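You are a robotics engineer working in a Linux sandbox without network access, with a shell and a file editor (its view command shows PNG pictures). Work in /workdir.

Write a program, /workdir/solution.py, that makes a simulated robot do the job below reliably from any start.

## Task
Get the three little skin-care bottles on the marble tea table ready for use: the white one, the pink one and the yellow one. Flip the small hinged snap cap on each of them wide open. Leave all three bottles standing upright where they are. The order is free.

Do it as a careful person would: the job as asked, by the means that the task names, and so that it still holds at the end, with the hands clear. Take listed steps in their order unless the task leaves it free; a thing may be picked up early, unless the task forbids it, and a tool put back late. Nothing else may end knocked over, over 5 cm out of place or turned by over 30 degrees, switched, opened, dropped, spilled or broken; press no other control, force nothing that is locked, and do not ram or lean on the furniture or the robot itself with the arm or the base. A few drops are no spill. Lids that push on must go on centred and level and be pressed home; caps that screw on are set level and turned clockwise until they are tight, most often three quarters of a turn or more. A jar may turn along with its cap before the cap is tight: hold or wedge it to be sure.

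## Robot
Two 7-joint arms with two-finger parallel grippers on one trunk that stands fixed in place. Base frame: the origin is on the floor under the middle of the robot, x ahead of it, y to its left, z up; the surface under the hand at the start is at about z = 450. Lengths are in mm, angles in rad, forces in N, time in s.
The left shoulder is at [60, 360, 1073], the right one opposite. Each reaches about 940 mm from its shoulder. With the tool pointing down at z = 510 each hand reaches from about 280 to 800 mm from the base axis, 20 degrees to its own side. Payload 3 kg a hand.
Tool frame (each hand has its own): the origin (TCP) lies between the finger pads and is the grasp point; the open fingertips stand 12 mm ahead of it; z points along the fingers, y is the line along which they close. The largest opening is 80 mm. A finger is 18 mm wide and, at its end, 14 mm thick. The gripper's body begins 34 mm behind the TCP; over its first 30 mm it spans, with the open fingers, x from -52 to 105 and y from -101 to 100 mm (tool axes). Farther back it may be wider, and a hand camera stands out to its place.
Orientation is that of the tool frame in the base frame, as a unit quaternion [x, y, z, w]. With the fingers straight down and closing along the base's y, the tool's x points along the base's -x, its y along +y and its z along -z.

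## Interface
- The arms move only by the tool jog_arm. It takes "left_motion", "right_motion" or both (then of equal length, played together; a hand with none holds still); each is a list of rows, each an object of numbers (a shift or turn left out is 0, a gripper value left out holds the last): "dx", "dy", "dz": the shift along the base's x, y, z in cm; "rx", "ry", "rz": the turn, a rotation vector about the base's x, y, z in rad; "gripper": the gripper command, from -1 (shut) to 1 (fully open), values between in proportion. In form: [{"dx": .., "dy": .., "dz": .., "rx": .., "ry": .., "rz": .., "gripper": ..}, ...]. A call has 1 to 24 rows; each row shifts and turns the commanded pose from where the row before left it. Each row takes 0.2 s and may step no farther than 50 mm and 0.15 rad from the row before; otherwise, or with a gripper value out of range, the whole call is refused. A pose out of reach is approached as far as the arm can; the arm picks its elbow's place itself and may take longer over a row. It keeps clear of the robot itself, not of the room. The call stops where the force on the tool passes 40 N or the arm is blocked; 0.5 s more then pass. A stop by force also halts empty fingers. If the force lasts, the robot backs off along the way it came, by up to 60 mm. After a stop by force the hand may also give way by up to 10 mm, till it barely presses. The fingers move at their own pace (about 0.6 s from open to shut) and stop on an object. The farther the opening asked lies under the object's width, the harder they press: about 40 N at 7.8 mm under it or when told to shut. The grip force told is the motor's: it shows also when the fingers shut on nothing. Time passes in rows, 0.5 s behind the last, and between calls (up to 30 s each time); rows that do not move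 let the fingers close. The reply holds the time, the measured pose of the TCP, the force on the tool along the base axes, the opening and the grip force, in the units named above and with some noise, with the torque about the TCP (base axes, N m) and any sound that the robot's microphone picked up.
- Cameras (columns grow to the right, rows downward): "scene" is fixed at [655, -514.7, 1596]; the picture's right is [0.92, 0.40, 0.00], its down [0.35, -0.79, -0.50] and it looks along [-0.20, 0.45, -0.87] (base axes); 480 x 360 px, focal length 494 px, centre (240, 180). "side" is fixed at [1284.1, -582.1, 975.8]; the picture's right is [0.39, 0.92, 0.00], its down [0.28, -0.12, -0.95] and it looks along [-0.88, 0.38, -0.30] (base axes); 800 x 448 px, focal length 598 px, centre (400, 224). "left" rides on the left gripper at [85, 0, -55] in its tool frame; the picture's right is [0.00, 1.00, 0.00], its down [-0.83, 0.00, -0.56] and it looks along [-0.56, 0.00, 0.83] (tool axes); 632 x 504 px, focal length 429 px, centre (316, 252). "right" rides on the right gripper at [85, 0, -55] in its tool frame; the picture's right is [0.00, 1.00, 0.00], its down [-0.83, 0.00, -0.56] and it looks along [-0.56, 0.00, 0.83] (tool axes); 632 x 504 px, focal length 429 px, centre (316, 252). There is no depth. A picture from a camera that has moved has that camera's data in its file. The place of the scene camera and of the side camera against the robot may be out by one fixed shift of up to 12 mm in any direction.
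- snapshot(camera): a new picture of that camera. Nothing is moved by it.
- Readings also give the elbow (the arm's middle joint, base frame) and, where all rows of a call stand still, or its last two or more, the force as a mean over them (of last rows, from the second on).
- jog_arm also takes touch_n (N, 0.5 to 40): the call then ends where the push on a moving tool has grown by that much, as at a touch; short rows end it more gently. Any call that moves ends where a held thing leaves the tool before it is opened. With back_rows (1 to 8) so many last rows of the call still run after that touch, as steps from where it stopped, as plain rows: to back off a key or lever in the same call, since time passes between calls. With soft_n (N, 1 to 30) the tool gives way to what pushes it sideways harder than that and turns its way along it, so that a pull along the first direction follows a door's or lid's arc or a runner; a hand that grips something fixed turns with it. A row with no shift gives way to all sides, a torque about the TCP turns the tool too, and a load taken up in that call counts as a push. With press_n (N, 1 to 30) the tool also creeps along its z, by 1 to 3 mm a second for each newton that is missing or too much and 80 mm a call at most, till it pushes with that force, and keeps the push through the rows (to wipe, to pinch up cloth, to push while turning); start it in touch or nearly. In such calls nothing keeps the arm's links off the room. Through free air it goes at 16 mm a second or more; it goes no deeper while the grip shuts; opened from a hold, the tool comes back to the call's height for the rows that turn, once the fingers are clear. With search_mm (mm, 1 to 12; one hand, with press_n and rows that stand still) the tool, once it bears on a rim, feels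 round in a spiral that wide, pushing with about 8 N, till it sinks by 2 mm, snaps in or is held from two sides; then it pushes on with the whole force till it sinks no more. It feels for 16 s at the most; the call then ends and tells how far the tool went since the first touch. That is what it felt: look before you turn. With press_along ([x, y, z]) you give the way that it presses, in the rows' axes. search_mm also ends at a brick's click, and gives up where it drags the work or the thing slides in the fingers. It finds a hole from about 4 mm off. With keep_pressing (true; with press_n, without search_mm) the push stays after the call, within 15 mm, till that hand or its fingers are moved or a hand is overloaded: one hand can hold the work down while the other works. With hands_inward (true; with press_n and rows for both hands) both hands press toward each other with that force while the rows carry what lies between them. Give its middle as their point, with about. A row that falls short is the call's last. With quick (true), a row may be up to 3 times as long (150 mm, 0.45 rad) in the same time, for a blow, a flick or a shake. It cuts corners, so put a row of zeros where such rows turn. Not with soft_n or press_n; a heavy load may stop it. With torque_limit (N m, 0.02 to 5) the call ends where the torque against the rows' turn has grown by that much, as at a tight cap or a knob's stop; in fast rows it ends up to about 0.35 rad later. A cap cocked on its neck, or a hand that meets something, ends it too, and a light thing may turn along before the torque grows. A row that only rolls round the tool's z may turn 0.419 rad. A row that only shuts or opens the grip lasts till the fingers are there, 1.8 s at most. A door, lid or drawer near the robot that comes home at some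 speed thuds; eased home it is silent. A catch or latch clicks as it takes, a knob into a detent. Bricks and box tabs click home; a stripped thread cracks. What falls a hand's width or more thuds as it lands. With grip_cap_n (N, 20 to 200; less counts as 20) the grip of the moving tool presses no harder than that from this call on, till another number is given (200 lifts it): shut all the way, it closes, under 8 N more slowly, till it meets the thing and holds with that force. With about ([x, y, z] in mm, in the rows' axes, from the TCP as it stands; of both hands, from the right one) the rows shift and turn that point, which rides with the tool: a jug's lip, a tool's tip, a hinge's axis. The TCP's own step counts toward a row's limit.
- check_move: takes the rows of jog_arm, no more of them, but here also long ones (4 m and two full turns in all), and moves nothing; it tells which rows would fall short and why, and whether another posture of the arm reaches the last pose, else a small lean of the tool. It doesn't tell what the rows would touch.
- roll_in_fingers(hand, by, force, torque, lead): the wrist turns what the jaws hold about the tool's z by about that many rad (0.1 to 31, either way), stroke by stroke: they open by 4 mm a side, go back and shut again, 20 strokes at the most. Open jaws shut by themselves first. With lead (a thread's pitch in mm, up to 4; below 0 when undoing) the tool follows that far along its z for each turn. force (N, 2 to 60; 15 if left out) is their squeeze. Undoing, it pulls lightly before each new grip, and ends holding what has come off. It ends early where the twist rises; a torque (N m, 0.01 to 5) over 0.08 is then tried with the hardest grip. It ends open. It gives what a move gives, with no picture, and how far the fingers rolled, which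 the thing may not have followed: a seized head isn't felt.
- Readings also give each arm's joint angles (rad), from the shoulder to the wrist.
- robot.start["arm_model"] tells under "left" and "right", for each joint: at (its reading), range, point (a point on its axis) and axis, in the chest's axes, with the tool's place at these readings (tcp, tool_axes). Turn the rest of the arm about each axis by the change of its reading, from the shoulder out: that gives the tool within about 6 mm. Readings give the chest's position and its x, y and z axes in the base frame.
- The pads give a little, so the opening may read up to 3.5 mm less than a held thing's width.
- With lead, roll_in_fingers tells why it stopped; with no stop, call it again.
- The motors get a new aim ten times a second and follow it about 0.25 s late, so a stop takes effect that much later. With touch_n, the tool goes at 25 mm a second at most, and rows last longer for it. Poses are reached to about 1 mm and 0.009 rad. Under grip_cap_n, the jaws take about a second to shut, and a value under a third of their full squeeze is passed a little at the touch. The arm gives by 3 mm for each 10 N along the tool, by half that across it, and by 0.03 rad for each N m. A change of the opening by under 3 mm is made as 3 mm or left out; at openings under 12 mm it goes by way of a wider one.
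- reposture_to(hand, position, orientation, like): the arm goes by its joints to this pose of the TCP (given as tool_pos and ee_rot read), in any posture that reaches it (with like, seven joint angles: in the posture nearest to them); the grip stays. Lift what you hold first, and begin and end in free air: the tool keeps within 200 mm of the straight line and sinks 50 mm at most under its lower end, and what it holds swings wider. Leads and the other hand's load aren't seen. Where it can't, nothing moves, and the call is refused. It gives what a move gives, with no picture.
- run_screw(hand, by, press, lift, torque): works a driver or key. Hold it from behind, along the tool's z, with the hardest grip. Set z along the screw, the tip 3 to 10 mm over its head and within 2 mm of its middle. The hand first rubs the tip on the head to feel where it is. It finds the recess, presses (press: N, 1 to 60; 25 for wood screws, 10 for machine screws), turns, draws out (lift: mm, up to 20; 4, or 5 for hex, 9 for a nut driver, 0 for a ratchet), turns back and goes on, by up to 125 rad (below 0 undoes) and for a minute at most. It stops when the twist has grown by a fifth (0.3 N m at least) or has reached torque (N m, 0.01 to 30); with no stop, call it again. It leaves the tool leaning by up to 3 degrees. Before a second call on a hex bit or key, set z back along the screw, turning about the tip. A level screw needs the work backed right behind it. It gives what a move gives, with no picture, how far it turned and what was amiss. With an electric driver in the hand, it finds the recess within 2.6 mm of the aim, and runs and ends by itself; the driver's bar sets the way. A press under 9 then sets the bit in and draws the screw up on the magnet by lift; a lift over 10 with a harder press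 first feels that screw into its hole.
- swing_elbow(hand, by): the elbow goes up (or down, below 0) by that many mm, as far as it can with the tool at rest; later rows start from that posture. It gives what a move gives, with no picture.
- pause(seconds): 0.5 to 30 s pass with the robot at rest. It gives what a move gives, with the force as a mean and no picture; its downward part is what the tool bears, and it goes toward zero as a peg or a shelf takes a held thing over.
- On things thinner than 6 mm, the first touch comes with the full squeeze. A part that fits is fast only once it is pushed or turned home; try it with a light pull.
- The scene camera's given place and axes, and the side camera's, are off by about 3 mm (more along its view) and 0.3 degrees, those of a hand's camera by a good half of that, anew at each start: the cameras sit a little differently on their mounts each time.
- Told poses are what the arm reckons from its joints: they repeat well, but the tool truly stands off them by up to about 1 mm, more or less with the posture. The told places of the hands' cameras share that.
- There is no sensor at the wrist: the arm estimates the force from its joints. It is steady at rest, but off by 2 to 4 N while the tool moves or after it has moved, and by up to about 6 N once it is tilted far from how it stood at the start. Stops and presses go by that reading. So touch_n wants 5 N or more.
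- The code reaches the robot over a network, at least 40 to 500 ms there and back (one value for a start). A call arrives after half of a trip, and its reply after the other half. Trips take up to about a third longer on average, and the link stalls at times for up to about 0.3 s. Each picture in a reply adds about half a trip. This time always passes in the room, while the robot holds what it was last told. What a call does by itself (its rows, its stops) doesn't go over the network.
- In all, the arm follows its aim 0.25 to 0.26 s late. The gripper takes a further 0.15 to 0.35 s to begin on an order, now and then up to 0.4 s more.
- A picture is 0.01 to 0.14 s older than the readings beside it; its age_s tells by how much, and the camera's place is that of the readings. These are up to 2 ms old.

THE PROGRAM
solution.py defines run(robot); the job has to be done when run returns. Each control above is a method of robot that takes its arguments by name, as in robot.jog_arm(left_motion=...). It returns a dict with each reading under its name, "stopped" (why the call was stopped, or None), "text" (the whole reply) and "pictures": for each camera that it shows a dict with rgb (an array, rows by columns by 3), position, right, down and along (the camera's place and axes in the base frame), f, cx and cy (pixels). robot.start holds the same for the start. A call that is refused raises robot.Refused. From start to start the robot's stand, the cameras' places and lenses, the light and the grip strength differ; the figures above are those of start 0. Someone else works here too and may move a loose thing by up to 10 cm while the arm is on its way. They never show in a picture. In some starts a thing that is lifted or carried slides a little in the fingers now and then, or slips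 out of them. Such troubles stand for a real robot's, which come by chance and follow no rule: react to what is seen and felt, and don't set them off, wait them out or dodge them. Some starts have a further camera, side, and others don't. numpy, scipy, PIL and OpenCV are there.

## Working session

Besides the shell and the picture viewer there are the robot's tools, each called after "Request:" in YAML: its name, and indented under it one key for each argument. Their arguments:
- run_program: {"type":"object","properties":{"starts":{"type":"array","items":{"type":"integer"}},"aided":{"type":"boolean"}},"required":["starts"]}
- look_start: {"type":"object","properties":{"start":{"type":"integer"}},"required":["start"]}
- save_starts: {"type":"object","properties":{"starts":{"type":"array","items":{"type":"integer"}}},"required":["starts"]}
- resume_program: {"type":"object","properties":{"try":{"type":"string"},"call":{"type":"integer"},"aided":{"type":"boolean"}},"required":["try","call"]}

Start 0 reads:
clock: 0.0
left_tool_pos: [662.0, 211.3, 814.1]
left_ee_rot: [0.0, 1.0, 0.0, 0.0]
left_contact_force: [0.0, 0.0, 0.0]
left_moment: [0.0, 0.0, 0.0]
left_grip_width: 79.9
left_gripper_force: 0.0
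left_joint angles: [0.175, 0.593, 0.068, 1.941, -0.066, 0.609, 0.284]
left_elbow: [300.0, 312.0, 1289.0]
right_tool_pos: [337.8, -674.2, 809.3]
right_ee_rot: [0.0, 1.0, 0.0, 0.0]
right_contact_force: [0.0, 0.0, 0.0]
right_moment: [0.0, 0.0, 0.0]
right_grip_width: 79.9
right_gripper_force: 0.1
right_joint angles: [-0.874, 0.216, 0.024, 2.651, -0.019, 0.274, -0.833]
right_elbow: [156.9, -473.1, 1364.1]
chest position: [-0.1, 0.1, 1072.9]
chest axes: [[1.0, -0.0004, 0.0], [0.0004, 1.0, 0.0], [0.0, 0.0, 1.0]]
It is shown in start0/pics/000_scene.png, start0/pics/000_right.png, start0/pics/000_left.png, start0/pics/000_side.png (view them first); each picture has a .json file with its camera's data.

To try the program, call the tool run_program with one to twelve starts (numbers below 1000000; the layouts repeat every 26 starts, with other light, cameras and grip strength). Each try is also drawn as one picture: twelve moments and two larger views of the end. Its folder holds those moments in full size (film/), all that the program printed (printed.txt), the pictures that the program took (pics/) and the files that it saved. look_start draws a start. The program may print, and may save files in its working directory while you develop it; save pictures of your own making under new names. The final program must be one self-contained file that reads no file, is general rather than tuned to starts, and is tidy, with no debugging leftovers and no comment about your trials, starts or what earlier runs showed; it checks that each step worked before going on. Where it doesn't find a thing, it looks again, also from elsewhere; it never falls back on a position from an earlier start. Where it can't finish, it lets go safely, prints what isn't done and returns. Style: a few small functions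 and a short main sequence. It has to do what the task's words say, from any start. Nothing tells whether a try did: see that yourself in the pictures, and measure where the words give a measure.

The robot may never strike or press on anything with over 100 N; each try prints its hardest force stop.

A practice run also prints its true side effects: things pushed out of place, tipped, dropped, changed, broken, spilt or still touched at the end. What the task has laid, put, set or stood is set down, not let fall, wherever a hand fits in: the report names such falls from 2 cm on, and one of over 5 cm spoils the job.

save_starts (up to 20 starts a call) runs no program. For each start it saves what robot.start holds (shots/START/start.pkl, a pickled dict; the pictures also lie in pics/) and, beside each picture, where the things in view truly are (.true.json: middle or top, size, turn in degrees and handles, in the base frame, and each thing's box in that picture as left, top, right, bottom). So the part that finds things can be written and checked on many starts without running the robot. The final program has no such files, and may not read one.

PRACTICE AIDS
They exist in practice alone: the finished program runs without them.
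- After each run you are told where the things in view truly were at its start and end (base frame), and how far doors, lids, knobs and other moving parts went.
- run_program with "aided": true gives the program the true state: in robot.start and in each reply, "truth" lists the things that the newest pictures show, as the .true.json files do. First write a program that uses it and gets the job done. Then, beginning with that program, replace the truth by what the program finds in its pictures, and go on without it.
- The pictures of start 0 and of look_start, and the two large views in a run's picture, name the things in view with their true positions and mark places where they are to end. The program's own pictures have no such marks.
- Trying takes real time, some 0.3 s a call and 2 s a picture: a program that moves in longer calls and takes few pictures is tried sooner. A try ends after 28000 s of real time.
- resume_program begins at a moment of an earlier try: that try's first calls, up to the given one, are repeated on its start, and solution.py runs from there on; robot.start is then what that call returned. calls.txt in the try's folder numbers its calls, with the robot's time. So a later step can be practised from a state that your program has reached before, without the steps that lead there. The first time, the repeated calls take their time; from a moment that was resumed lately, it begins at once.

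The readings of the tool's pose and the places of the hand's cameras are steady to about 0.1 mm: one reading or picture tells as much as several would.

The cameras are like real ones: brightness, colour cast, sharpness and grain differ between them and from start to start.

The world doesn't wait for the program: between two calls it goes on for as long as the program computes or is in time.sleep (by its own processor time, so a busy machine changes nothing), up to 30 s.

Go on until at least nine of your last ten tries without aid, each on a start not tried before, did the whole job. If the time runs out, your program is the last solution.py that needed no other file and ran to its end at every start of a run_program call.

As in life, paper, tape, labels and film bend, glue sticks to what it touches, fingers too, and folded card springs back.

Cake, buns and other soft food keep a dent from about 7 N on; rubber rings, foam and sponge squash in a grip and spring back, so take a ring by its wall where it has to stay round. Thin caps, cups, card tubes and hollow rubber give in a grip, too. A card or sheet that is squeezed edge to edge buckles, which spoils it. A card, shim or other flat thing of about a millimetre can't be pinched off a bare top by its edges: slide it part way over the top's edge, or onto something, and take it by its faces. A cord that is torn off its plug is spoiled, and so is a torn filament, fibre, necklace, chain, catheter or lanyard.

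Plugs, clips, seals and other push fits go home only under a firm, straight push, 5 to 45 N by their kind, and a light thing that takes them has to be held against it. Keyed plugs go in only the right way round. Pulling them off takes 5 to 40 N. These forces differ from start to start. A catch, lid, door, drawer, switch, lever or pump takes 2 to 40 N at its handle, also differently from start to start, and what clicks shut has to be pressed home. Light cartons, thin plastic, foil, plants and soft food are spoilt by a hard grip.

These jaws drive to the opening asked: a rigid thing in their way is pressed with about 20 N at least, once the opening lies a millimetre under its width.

```bash
cd /workdir; ls -laR . | head -50; for f in start0/pics/*.json; do echo $f; cat $f; echo; done; nproc; python3 -V; pip list 2>/dev/null
```

```text
.:
total 16
drwxr-xr-x  4 agent agent 4096 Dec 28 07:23 .
drwxr-xr-x 22 root  root  4096 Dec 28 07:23 ..
drwxr-xr-x  2 agent agent 4096 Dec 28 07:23 pics
drwxr-xr-x  3 agent agent 4096 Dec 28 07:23 start0

./pics:
total 8
drwxr-xr-x 2 agent agent 4096 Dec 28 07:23 .
drwxr-xr-x 4 agent agent 4096 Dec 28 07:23 ..

./start0:
total 12
drwxr-xr-x 3 agent agent 4096 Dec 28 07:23 .
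drwxr-xr-x 4 agent agent 4096 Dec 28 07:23 ..
drwxr-xr-x 2 agent agent 4096 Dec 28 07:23 pics

./start0/pics:
total 1584
drwxr-xr-x 2 agent agent   4096 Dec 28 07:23 .
drwxr-xr-x 3 agent agent   4096 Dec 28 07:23 ..
-rw-r--r-- 1 agent agent    190 Jan  1  1970 000_left.json
-rw-r--r-- 1 agent agent 454009 Jan  1  1970 000_left.png
-rw-r--r-- 1 agent agent    192 Jan  1  1970 000_right.json
-rw-r--r-- 1 agent agent 379114 Jan  1  1970 000_right.png
-rw-r--r-- 1 agent agent    192 Jan  1  1970 000_scene.json
-rw-r--r-- 1 agent agent 237214 Jan  1  1970 000_scene.png
-rw-r--r-- 1 agent agent    193 Jan  1  1970 000_side.json
-rw-r--r-- 1 agent agent 521219 Jan  1  1970 000_side.png
start0/pics/000_left.json
{"position": [577.3, 211.0, 869.4], "right": [-0.0016, 1.0, -0.0011], "down": [0.8276, 0.002, 0.5613], "along": [0.5613, -0.0, -0.8276], "f": 428.6, "cx": 316.0, "cy": 252.0, "age_s": 0.038}
start0/pics/000_right.json
{"position": [253.5, -674.5, 863.3], "right": [-0.0015, 1.0, -0.001], "down": [0.828, 0.0018, 0.5607], "along": [0.5607, -0.0001, -0.828], "f": 428.6, "cx": 316.0, "cy": 252.0, "age_s": 0.016}
start0/pics/000_scene.json
{"position": [655.0, -514.7, 1596.0], "right": [0.915, 0.4034, 0.0], "down": [0.3503, -0.7947, -0.4958], "along": [-0.2, 0.4536, -0.8685], "f": 494.5, "cx": 240.0, "cy": 180.0, "age_s": 0.052}
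start0/pics/000_side.json
{"position": [1284.1, -582.1, 975.8], "right": [0.3946, 0.9189, 0.0], "down": [0.2794, -0.12, -0.9527], "along": [-0.8754, 0.3759, -0.304], "f": 598.0, "cx": 400.0, "cy": 224.0, "age_s": 0.104}
2
Python 3.13.15
```

View /workdir/start0/pics/000_scene.png

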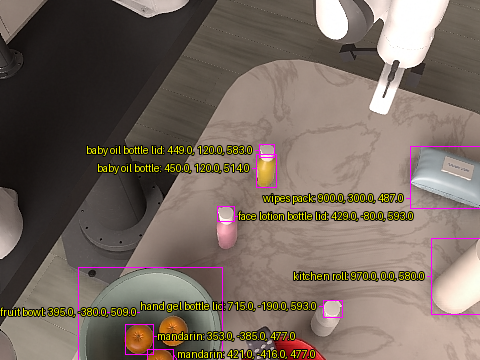

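View /workdir/start0/pics/000_right.png

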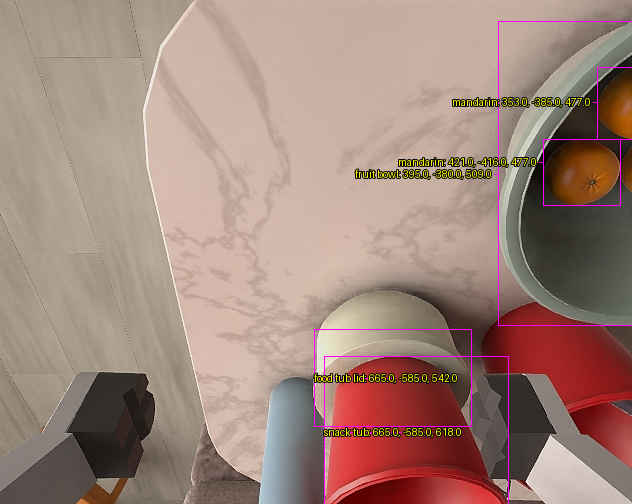

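View /workdir/start0/pics/000_left.png

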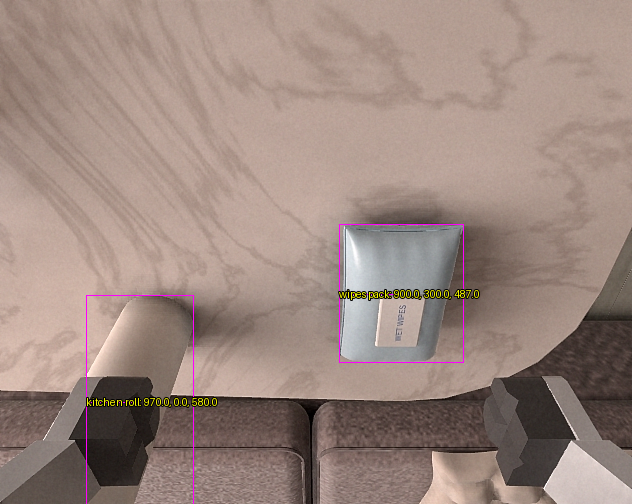

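View /workdir/start0/pics/000_side.png

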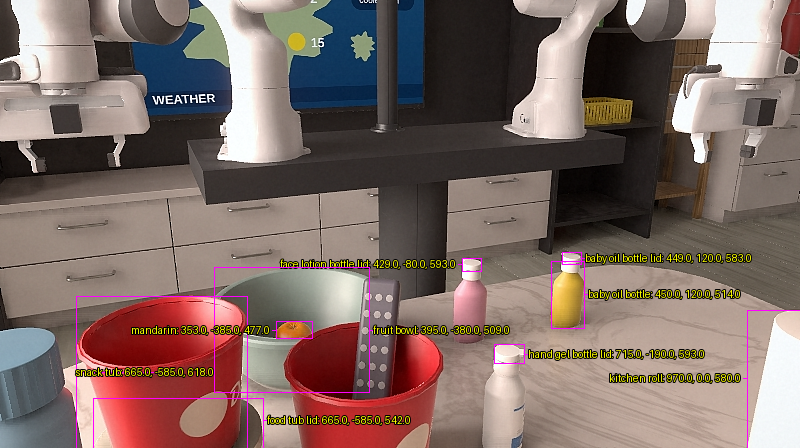

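Request:
save_starts:
  starts: [0,1,2,3,4,5,6,7,8,9,10,11,12]

```text
shots/0: start.pkl, pics/000_scene.true.json, pics/000_right.true.json, pics/000_left.true.json, pics/000_side.true.json
shots/1: start.pkl, pics/000_scene.true.json, pics/000_right.true.json, pics/000_left.true.json, pics/000_side.true.json
shots/2: start.pkl, pics/000_scene.true.json, pics/000_right.true.json, pics/000_left.true.json, pics/000_side.true.json
shots/3: start.pkl, pics/000_scene.true.json, pics/000_right.true.json, pics/000_left.true.json, pics/000_side.true.json
shots/4: start.pkl, pics/000_scene.true.json, pics/000_right.true.json, pics/000_left.true.json, pics/000_side.true.json
shots/5: start.pkl, pics/000_scene.true.json, pics/000_right.true.json, pics/000_left.true.json, pics/000_side.true.json
shots/6: start.pkl, pics/000_scene.true.json, pics/000_right.true.json, pics/000_left.true.json, pics/000_side.true.json
shots/7: start.pkl, pics/000_scene.true.json, pics/000_right.true.json, pics/000_left.true.json, pics/000_side.true.json
shots/8: start.pkl, pics/000_scene.true.json, pics/000_right.true.json, pics/000_left.true.json, pics/000_side.true.json
shots/9: start.pkl, pics/000_scene.true.json, pics/000_right.true.json, pics/000_left.true.json, pics/000_side.true.json
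shots/10: start.pkl, pics/000_scene.true.json, pics/000_right.true.json, pics/000_left.true.json, pics/000_side.true.json
shots/11: start.pkl, pics/000_scene.true.json, pics/000_right.true.json, pics/000_left.true.json, pics/000_side.true.json
shots/12: start.pkl, pics/000_scene.true.json, pics/000_right.true.json, pics/000_left.true.json, pics/000_side.true.json
```

Request:
look_start:
  start: 1

```text
clock: 0.0
left_tool_pos: [553.6, 252.9, 818.1]
left_ee_rot: [0.0, 1.0, 0.0, 0.0]
left_contact_force: [0.0, 0.0, 0.0]
left_moment: [0.0, 0.0, 0.0]
left_grip_width: 80.0
left_gripper_force: 0.0
left_joint angles: [0.134, 0.349, 0.072, 2.374, -0.059, 0.422, 0.257]
left_elbow: [242.9, 328.9, 1342.0]
right_tool_pos: [565.3, -195.9, 816.3]
right_ee_rot: [0.0, 1.0, 0.0, 0.0]
right_contact_force: [0.0, 0.0, 0.0]
right_moment: [0.0, 0.0, 0.0]
right_grip_width: 80.0
right_gripper_force: 0.1
right_joint angles: [0.328, 0.403, -0.014, 2.283, 0.012, 0.457, 0.307]
right_elbow: [248.9, -297.1, 1331.0]
chest position: [-0.0, -0.0, 1073.1]
chest axes: [[1.0, 0.0, 0.0], [0.0, 1.0, 0.0], [0.0, 0.0, 1.0]]
pictures: runs/002_start1/pics/000_scene.png, runs/002_start1/pics/000_right.png, runs/002_start1/pics/000_left.png, runs/002_start1/pics/000_side.png
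```

Request:
save_starts:
  starts: [13,14,15,16,17,18,19,20,21,22,23,24,25]

```text
shots/13: start.pkl, pics/000_scene.true.json, pics/000_right.true.json, pics/000_left.true.json, pics/000_side.true.json
shots/14: start.pkl, pics/000_scene.true.json, pics/000_right.true.json, pics/000_left.true.json, pics/000_side.true.json
shots/15: start.pkl, pics/000_scene.true.json, pics/000_right.true.json, pics/000_left.true.json, pics/000_side.true.json
shots/16: start.pkl, pics/000_scene.true.json, pics/000_right.true.json, pics/000_left.true.json, pics/000_side.true.json
shots/17: start.pkl, pics/000_scene.true.json, pics/000_right.true.json, pics/000_left.true.json, pics/000_side.true.json
shots/18: start.pkl, pics/000_scene.true.json, pics/000_right.true.json, pics/000_left.true.json, pics/000_side.true.json
shots/19: start.pkl, pics/000_scene.true.json, pics/000_right.true.json, pics/000_left.true.json, pics/000_side.true.json
shots/20: start.pkl, pics/000_scene.true.json, pics/000_right.true.json, pics/000_left.true.json, pics/000_side.true.json
shots/21: start.pkl, pics/000_scene.true.json, pics/000_right.true.json, pics/000_left.true.json, pics/000_side.true.json
shots/22: start.pkl, pics/000_scene.true.json, pics/000_right.true.json, pics/000_left.true.json, pics/000_side.true.json
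shots/23: start.pkl, pics/000_scene.true.json, pics/000_right.true.json, pics/000_left.true.json, pics/000_side.true.json
shots/24: start.pkl, pics/000_scene.true.json, pics/000_right.true.json, pics/000_left.true.json, pics/000_side.true.json
shots/25: start.pkl, pics/000_scene.true.json, pics/000_right.true.json, pics/000_left.true.json, pics/000_side.true.json
```

```bash
cd /workdir; cat shots/0/pics/000_scene.true.json; echo; cat shots/0/pics/000_side.true.json; python3 -c "
import pickle
d=pickle.load(open('shots/0/start.pkl','rb'))
for k,v in d.items():
    if k=='pictures':
        for c,p in v.items(): print(c,{a:(b if a!='rgb' else b.shape) for a,b in p.items()})
    else: print(k,':',v)
"
```

```text
{"time_s": 0.0, "things": [{"name": "hand gel bottle lid", "centre": [715.0, -190.0, 593.0], "handles": [[726.0, -174.0, 596.0]], "moves": "turns", "axis": [0.82, -0.57, 0.0], "pivot": [705.0, -204.0, 588.0], "now": -0.0, "shut_open": [0.0, 150.0], "box": [323, 300, 342, 317]}, {"name": "face lotion bottle lid", "centre": [429.0, -80.0, 593.0], "handles": [[410.0, -80.0, 596.0]], "moves": "turns", "axis": [0.0, 1.0, 0.0], "pivot": [446.0, -80.0, 588.0], "now": -0.0, "shut_open": [0.0, 150.0], "box": [217, 206, 234, 221]}, {"name": "baby oil bottle lid", "centre": [449.0, 120.0, 583.0], "handles": [[431.0, 120.0, 586.0]], "moves": "turns", "axis": [0.0, 1.0, 0.0], "pivot": [467.0, 120.0, 578.0], "now": -0.0, "shut_open": [0.0, 150.0], "box": [259, 144, 274, 157]}, {"name": "baby oil bottle", "centre": [450.0, 120.0, 514.0], "size": [62.0, 45.0, 128.0], "yaw": -90.0, "tilt": 0, "foot_top_z": [450.0, 578.0], "box": [256, 154, 276, 187]}, {"name": "snack tub", "centre": [665.0, -585.0, 618.0], "size": [160.0, 152.0, 135.0], "yaw": 145.0, "tilt": 0, "foot_top_z": [550.0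, 685.0]}, {"name": "wipes pack", "centre": [900.0, 300.0, 487.0], "size": [190.0, 120.0, 75.0], "yaw": 180.0, "tilt": 0, "foot_top_z": [450.0, 525.0], "box": [410, 146, 480, 208]}, {"name": "food tub lid", "centre": [665.0, -585.0, 542.0], "size": [181.0, 180.0, 16.0], "yaw": 145.0, "tilt": 0, "foot_top_z": [534.0, 550.0]}, {"name": "fruit bowl", "centre": [395.0, -380.0, 509.0], "size": [297.0, 292.0, 117.0], "yaw": 145.0, "tilt": 0, "foot_top_z": [450.0, 567.0], "box": [78, 267, 222, 360]}, {"name": "mandarin", "centre": [421.0, -416.0, 477.0], "size": [62.0, 62.0, 46.0], "yaw": -130.0, "tilt": 0, "foot_top_z": [454.0, 500.0], "box": [147, 349, 173, 360]}, {"name": "kitchen roll", "centre": [970.0, 0.0, 580.0], "size": [92.0, 92.0, 260.0], "yaw": 180.0, "tilt": 0, "foot_top_z": [450.0, 710.0], "box": [431, 238, 480, 314]}, {"name": "mandarin", "centre": [353.0, -385.0, 477.0], "size": [62.0, 62.0, 46.0], "yaw": 180.0, "tilt": 0, "foot_top_z": [454.0, 500.0], "box": [125, 324, 153, 354]}]}
{"time_s": 0.0, "things": [{"name": "hand gel bottle lid", "centre": [715.0, -190.0, 593.0], "handles": [[726.0, -174.0, 596.0]], "moves": "turns", "axis": [0.82, -0.57, 0.0], "pivot": [705.0, -204.0, 588.0], "now": -0.0, "shut_open": [0.0, 150.0], "box": [494, 344, 524, 363]}, {"name": "face lotion bottle lid", "centre": [429.0, -80.0, 593.0], "handles": [[410.0, -80.0, 596.0]], "moves": "turns", "axis": [0.0, 1.0, 0.0], "pivot": [446.0, -80.0, 588.0], "now": -0.0, "shut_open": [0.0, 150.0], "box": [462, 258, 481, 271]}, {"name": "baby oil bottle lid", "centre": [449.0, 120.0, 583.0], "handles": [[431.0, 120.0, 586.0]], "moves": "turns", "axis": [0.0, 1.0, 0.0], "pivot": [467.0, 120.0, 578.0], "now": -0.0, "shut_open": [0.0, 150.0], "box": [562, 252, 581, 264]}, {"name": "baby oil bottle",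 "centre": [450.0, 120.0, 514.0], "size": [62.0, 45.0, 128.0], "yaw": -90.0, "tilt": 0, "foot_top_z": [450.0, 578.0], "box": [551, 261, 584, 328]}, {"name": "snack tub", "centre": [665.0, -585.0, 618.0], "size": [160.0, 152.0, 135.0], "yaw": 145.0, "tilt": 0, "foot_top_z": [550.0, 685.0], "box": [76, 296, 247, 448]}, {"name": "wipes pack", "centre": [900.0, 300.0, 487.0], "size": [190.0, 120.0, 75.0], "yaw": 180.0, "tilt": 0, "foot_top_z": [450.0, 525.0]}, {"name": "food tub lid", "centre": [665.0, -585.0, 542.0], "size": [181.0, 180.0, 16.0], "yaw": 145.0, "tilt": 0, "foot_top_z": [534.0, 550.0], "box": [93, 398, 263, 448]}, {"name": "fruit bowl", "centre": [395.0, -380.0, 509.0], "size": [297.0, 292.0, 117.0], "yaw": 145.0, "tilt": 0, "foot_top_z": [450.0, 567.0], "box": [214, 267, 369, 392]}, {"name": "mandarin", "centre": [421.0, -416.0, 477.0], "size": [62.0, 62.0, 46.0], "yaw": -130.0, "tilt": 0, "foot_top_z": [454.0, 500.0]}, {"name": "kitchen roll", "centre": [970.0, 0.0, 580.0], "size": [92.0, 92.0, 260.0], "yaw": 180.0, "tilt": 0, "foot_top_z": [450.0, 710.0], "box": [747, 310, 800, 448]}, {"name": "mandarin", "centre": [353.0, -385.0, 477.0], "size": [62.0, 62.0, 46.0], "yaw": 180.0, "tilt": 0, "foot_top_z": [454.0, 500.0], "box": [276, 321, 312, 338]}]}stopped : None
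text : clock: 0.0
left_tool_pos: [662.0, 211.3, 814.1]
left_ee_rot: [0.0, 1.0, 0.0, 0.0]
left_contact_force: [0.0, 0.0, 0.0]
left_moment: [0.0, 0.0, 0.0]
left_grip_width: 79.9
left_gripper_force: 0.0
left_joint angles: [0.175, 0.593, 0.068, 1.941, -0.066, 0.609, 0.284]
left_elbow: [300.0, 312.0, 1289.0]
right_tool_pos: [337.8, -674.2, 809.3]
right_ee_rot: [0.0, 1.0, 0.0, 0.0]
right_contact_force: [0.0, 0.0, 0.0]
right_moment: [0.0, 0.0, 0.0]
right_grip_width: 79.9
right_gripper_force: 0.1
right_joint angles: [-0.874, 0.216, 0.024, 2.651, -0.019, 0.274, -0.833]
right_elbow: [156.9, -473.1, 1364.1]
chest position: [-0.1, 0.1, 1072.9]
chest axes: [[1.0, -0.0004, 0.0], [0.0004, 1.0, 0.0], [0.0, 0.0, 1.0]]
clock : 0.0
left_tool_pos : [662.0, 211.3, 814.1]
left_ee_rot : [0.0, 1.0, 0.0, 0.0]
left_contact_force : [0.0, 0.0, 0.0]
left_moment : [0.0, 0.0, 0.0]
left_grip_width : 79.9
left_gripper_force : 0.0
left_joint angles : [0.175, 0.593, 0.068, 1.941, -0.066, 0.609, 0.284]
left_elbow : [300.0, 312.0, 1289.0]
right_tool_pos : [337.8, -674.2, 809.3]
right_ee_rot : [0.0, 1.0, 0.0, 0.0]
right_contact_force : [0.0, 0.0, 0.0]
right_moment : [0.0, 0.0, 0.0]
right_grip_width : 79.9
right_gripper_force : 0.1
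right_joint angles : [-0.874, 0.216, 0.024, 2.651, -0.019, 0.274, -0.833]
right_elbow : [156.9, -473.1, 1364.1]
chest position : [-0.1, 0.1, 1072.9]
chest axes : [[1.0, -0.0004, 0.0], [0.0004, 1.0, 0.0], [0.0, 0.0, 1.0]]
scene {'position': array([ 655. , -514.7, 1596. ]), 'right': array([0.915 , 0.4034, 0.    ]), 'down': array([ 0.3503, -0.7947, -0.4958]), 'along': array([-0.2   ,  0.4536, -0.8685]), 'f': 494.5, 'cx': 240.0, 'cy': 180.0, 'age_s': 0.052, 'rgb': (360, 480, 3)}
right {'position': array([ 253.5, -674.5,  863.3]), 'right': array([-0.0015,  1.    , -0.001 ]), 'down': array([0.828 , 0.0018, 0.5607]), 'along': array([ 5.607e-01, -1.000e-04, -8.280e-01]), 'f': 428.6, 'cx': 316.0, 'cy': 252.0, 'age_s': 0.016, 'rgb': (504, 632, 3)}
left {'position': array([577.3, 211. , 869.4]), 'right': array([-0.0016,  1.    , -0.0011]), 'down': array([0.8276, 0.002 , 0.5613]), 'along': array([ 0.5613, -0.    , -0.8276]), 'f': 428.6, 'cx': 316.0, 'cy': 252.0, 'age_s': 0.038, 'rgb': (504, 632, 3)}
side {'position': array([1284.1, -582.1,  975.8]), 'right': array([0.3946, 0.9189, 0.    ]), 'down': array([ 0.2794, -0.12  , -0.9527]), 'along': array([-0.8754,  0.3759, -0.304 ]), 'f': 598.0, 'cx': 400.0, 'cy': 224.0, 'age_s': 0.104, 'rgb': (448, 800, 3)}
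arm_model : {'left': {'at': [0.17506, 0.59341, 0.06754, 1.94081, -0.06615, 0.60877, 0.28519], 'range': [[-2.86234, 2.86234], [-1.72788, 1.72788], [-2.86234, 2.86234], [0.10472, 3.03687], [-2.86234, 2.86234], [-0.57596, 3.12414], [-3.64774, 2.07694]], 'point': [[60.0, 360.0, 0.0], [60.0, 360.0, 0.0], [234.0, 329.2, 262.0], [300.2, 311.9, 215.9], [577.5, 236.3, -51.8], [577.5, 236.3, -51.8], [662.0, 211.5, -158.8]], 'axis': [[0.0, 0.0, -1.0], [0.1741, 0.9847, 0.0], [-0.5507, 0.0974, -0.829], [0.2288, 0.9728, -0.0377], [-0.5493, 0.161, 0.82], [0.2813, 0.9596, 0.0001], [-0.0006, 0.0001, 1.0]], 'slides': [False, False, False, False, False, False, False], 'tcp': [662.0, 211.5, -258.8], 'tool_axes': [[-1.0, -0.0001, -0.0006], [-0.0001, 1.0, -0.0001], [0.0006, -0.0001, -1.0]]}, 'right': {'at': [-0.87389, 0.21694, 0.02391, 2.65185, -0.01885, 0.27349, -0.83235], 'range': [[-2.86234, 2.86234], [-1.72788, 1.72788], [-2.86234, 2.86234], [0.10472, 3.03687], [-2.86234, 2.86234], [-0.57596, 3.12414], [-3.64774, 2.07694]], 'point': [[60.0, -360.0, 0.0], [60.0, -360.0, 0.0], [103.7, -412.2, 308.6], [156.9, -472.7, 290.8], [278.9, -609.0, -56.7], [278.9, -609.0, -56.7], [338.0, -674.0, -163.8]], 'axis': [[0.0, 0.0, 1.0], [0.7668, 0.6419, 0.0], [0.1382, -0.1651, 0.9766], [0.7517, 0.6595, 0.0051], [0.1814, -0.1993, -0.963], [0.7396, 0.6731, 0.0001], [-0.0003, 0.0005, -1.0]], 'slides': [False, False, False, False, False, False, False], 'tcp': [338.0, -674.0, -263.8], 'tool_axes': [[-1.0, 0.0, 0.0003], [0.0, 1.0, 0.0005], [-0.0003, 0.0005, -1.0]]}}
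```

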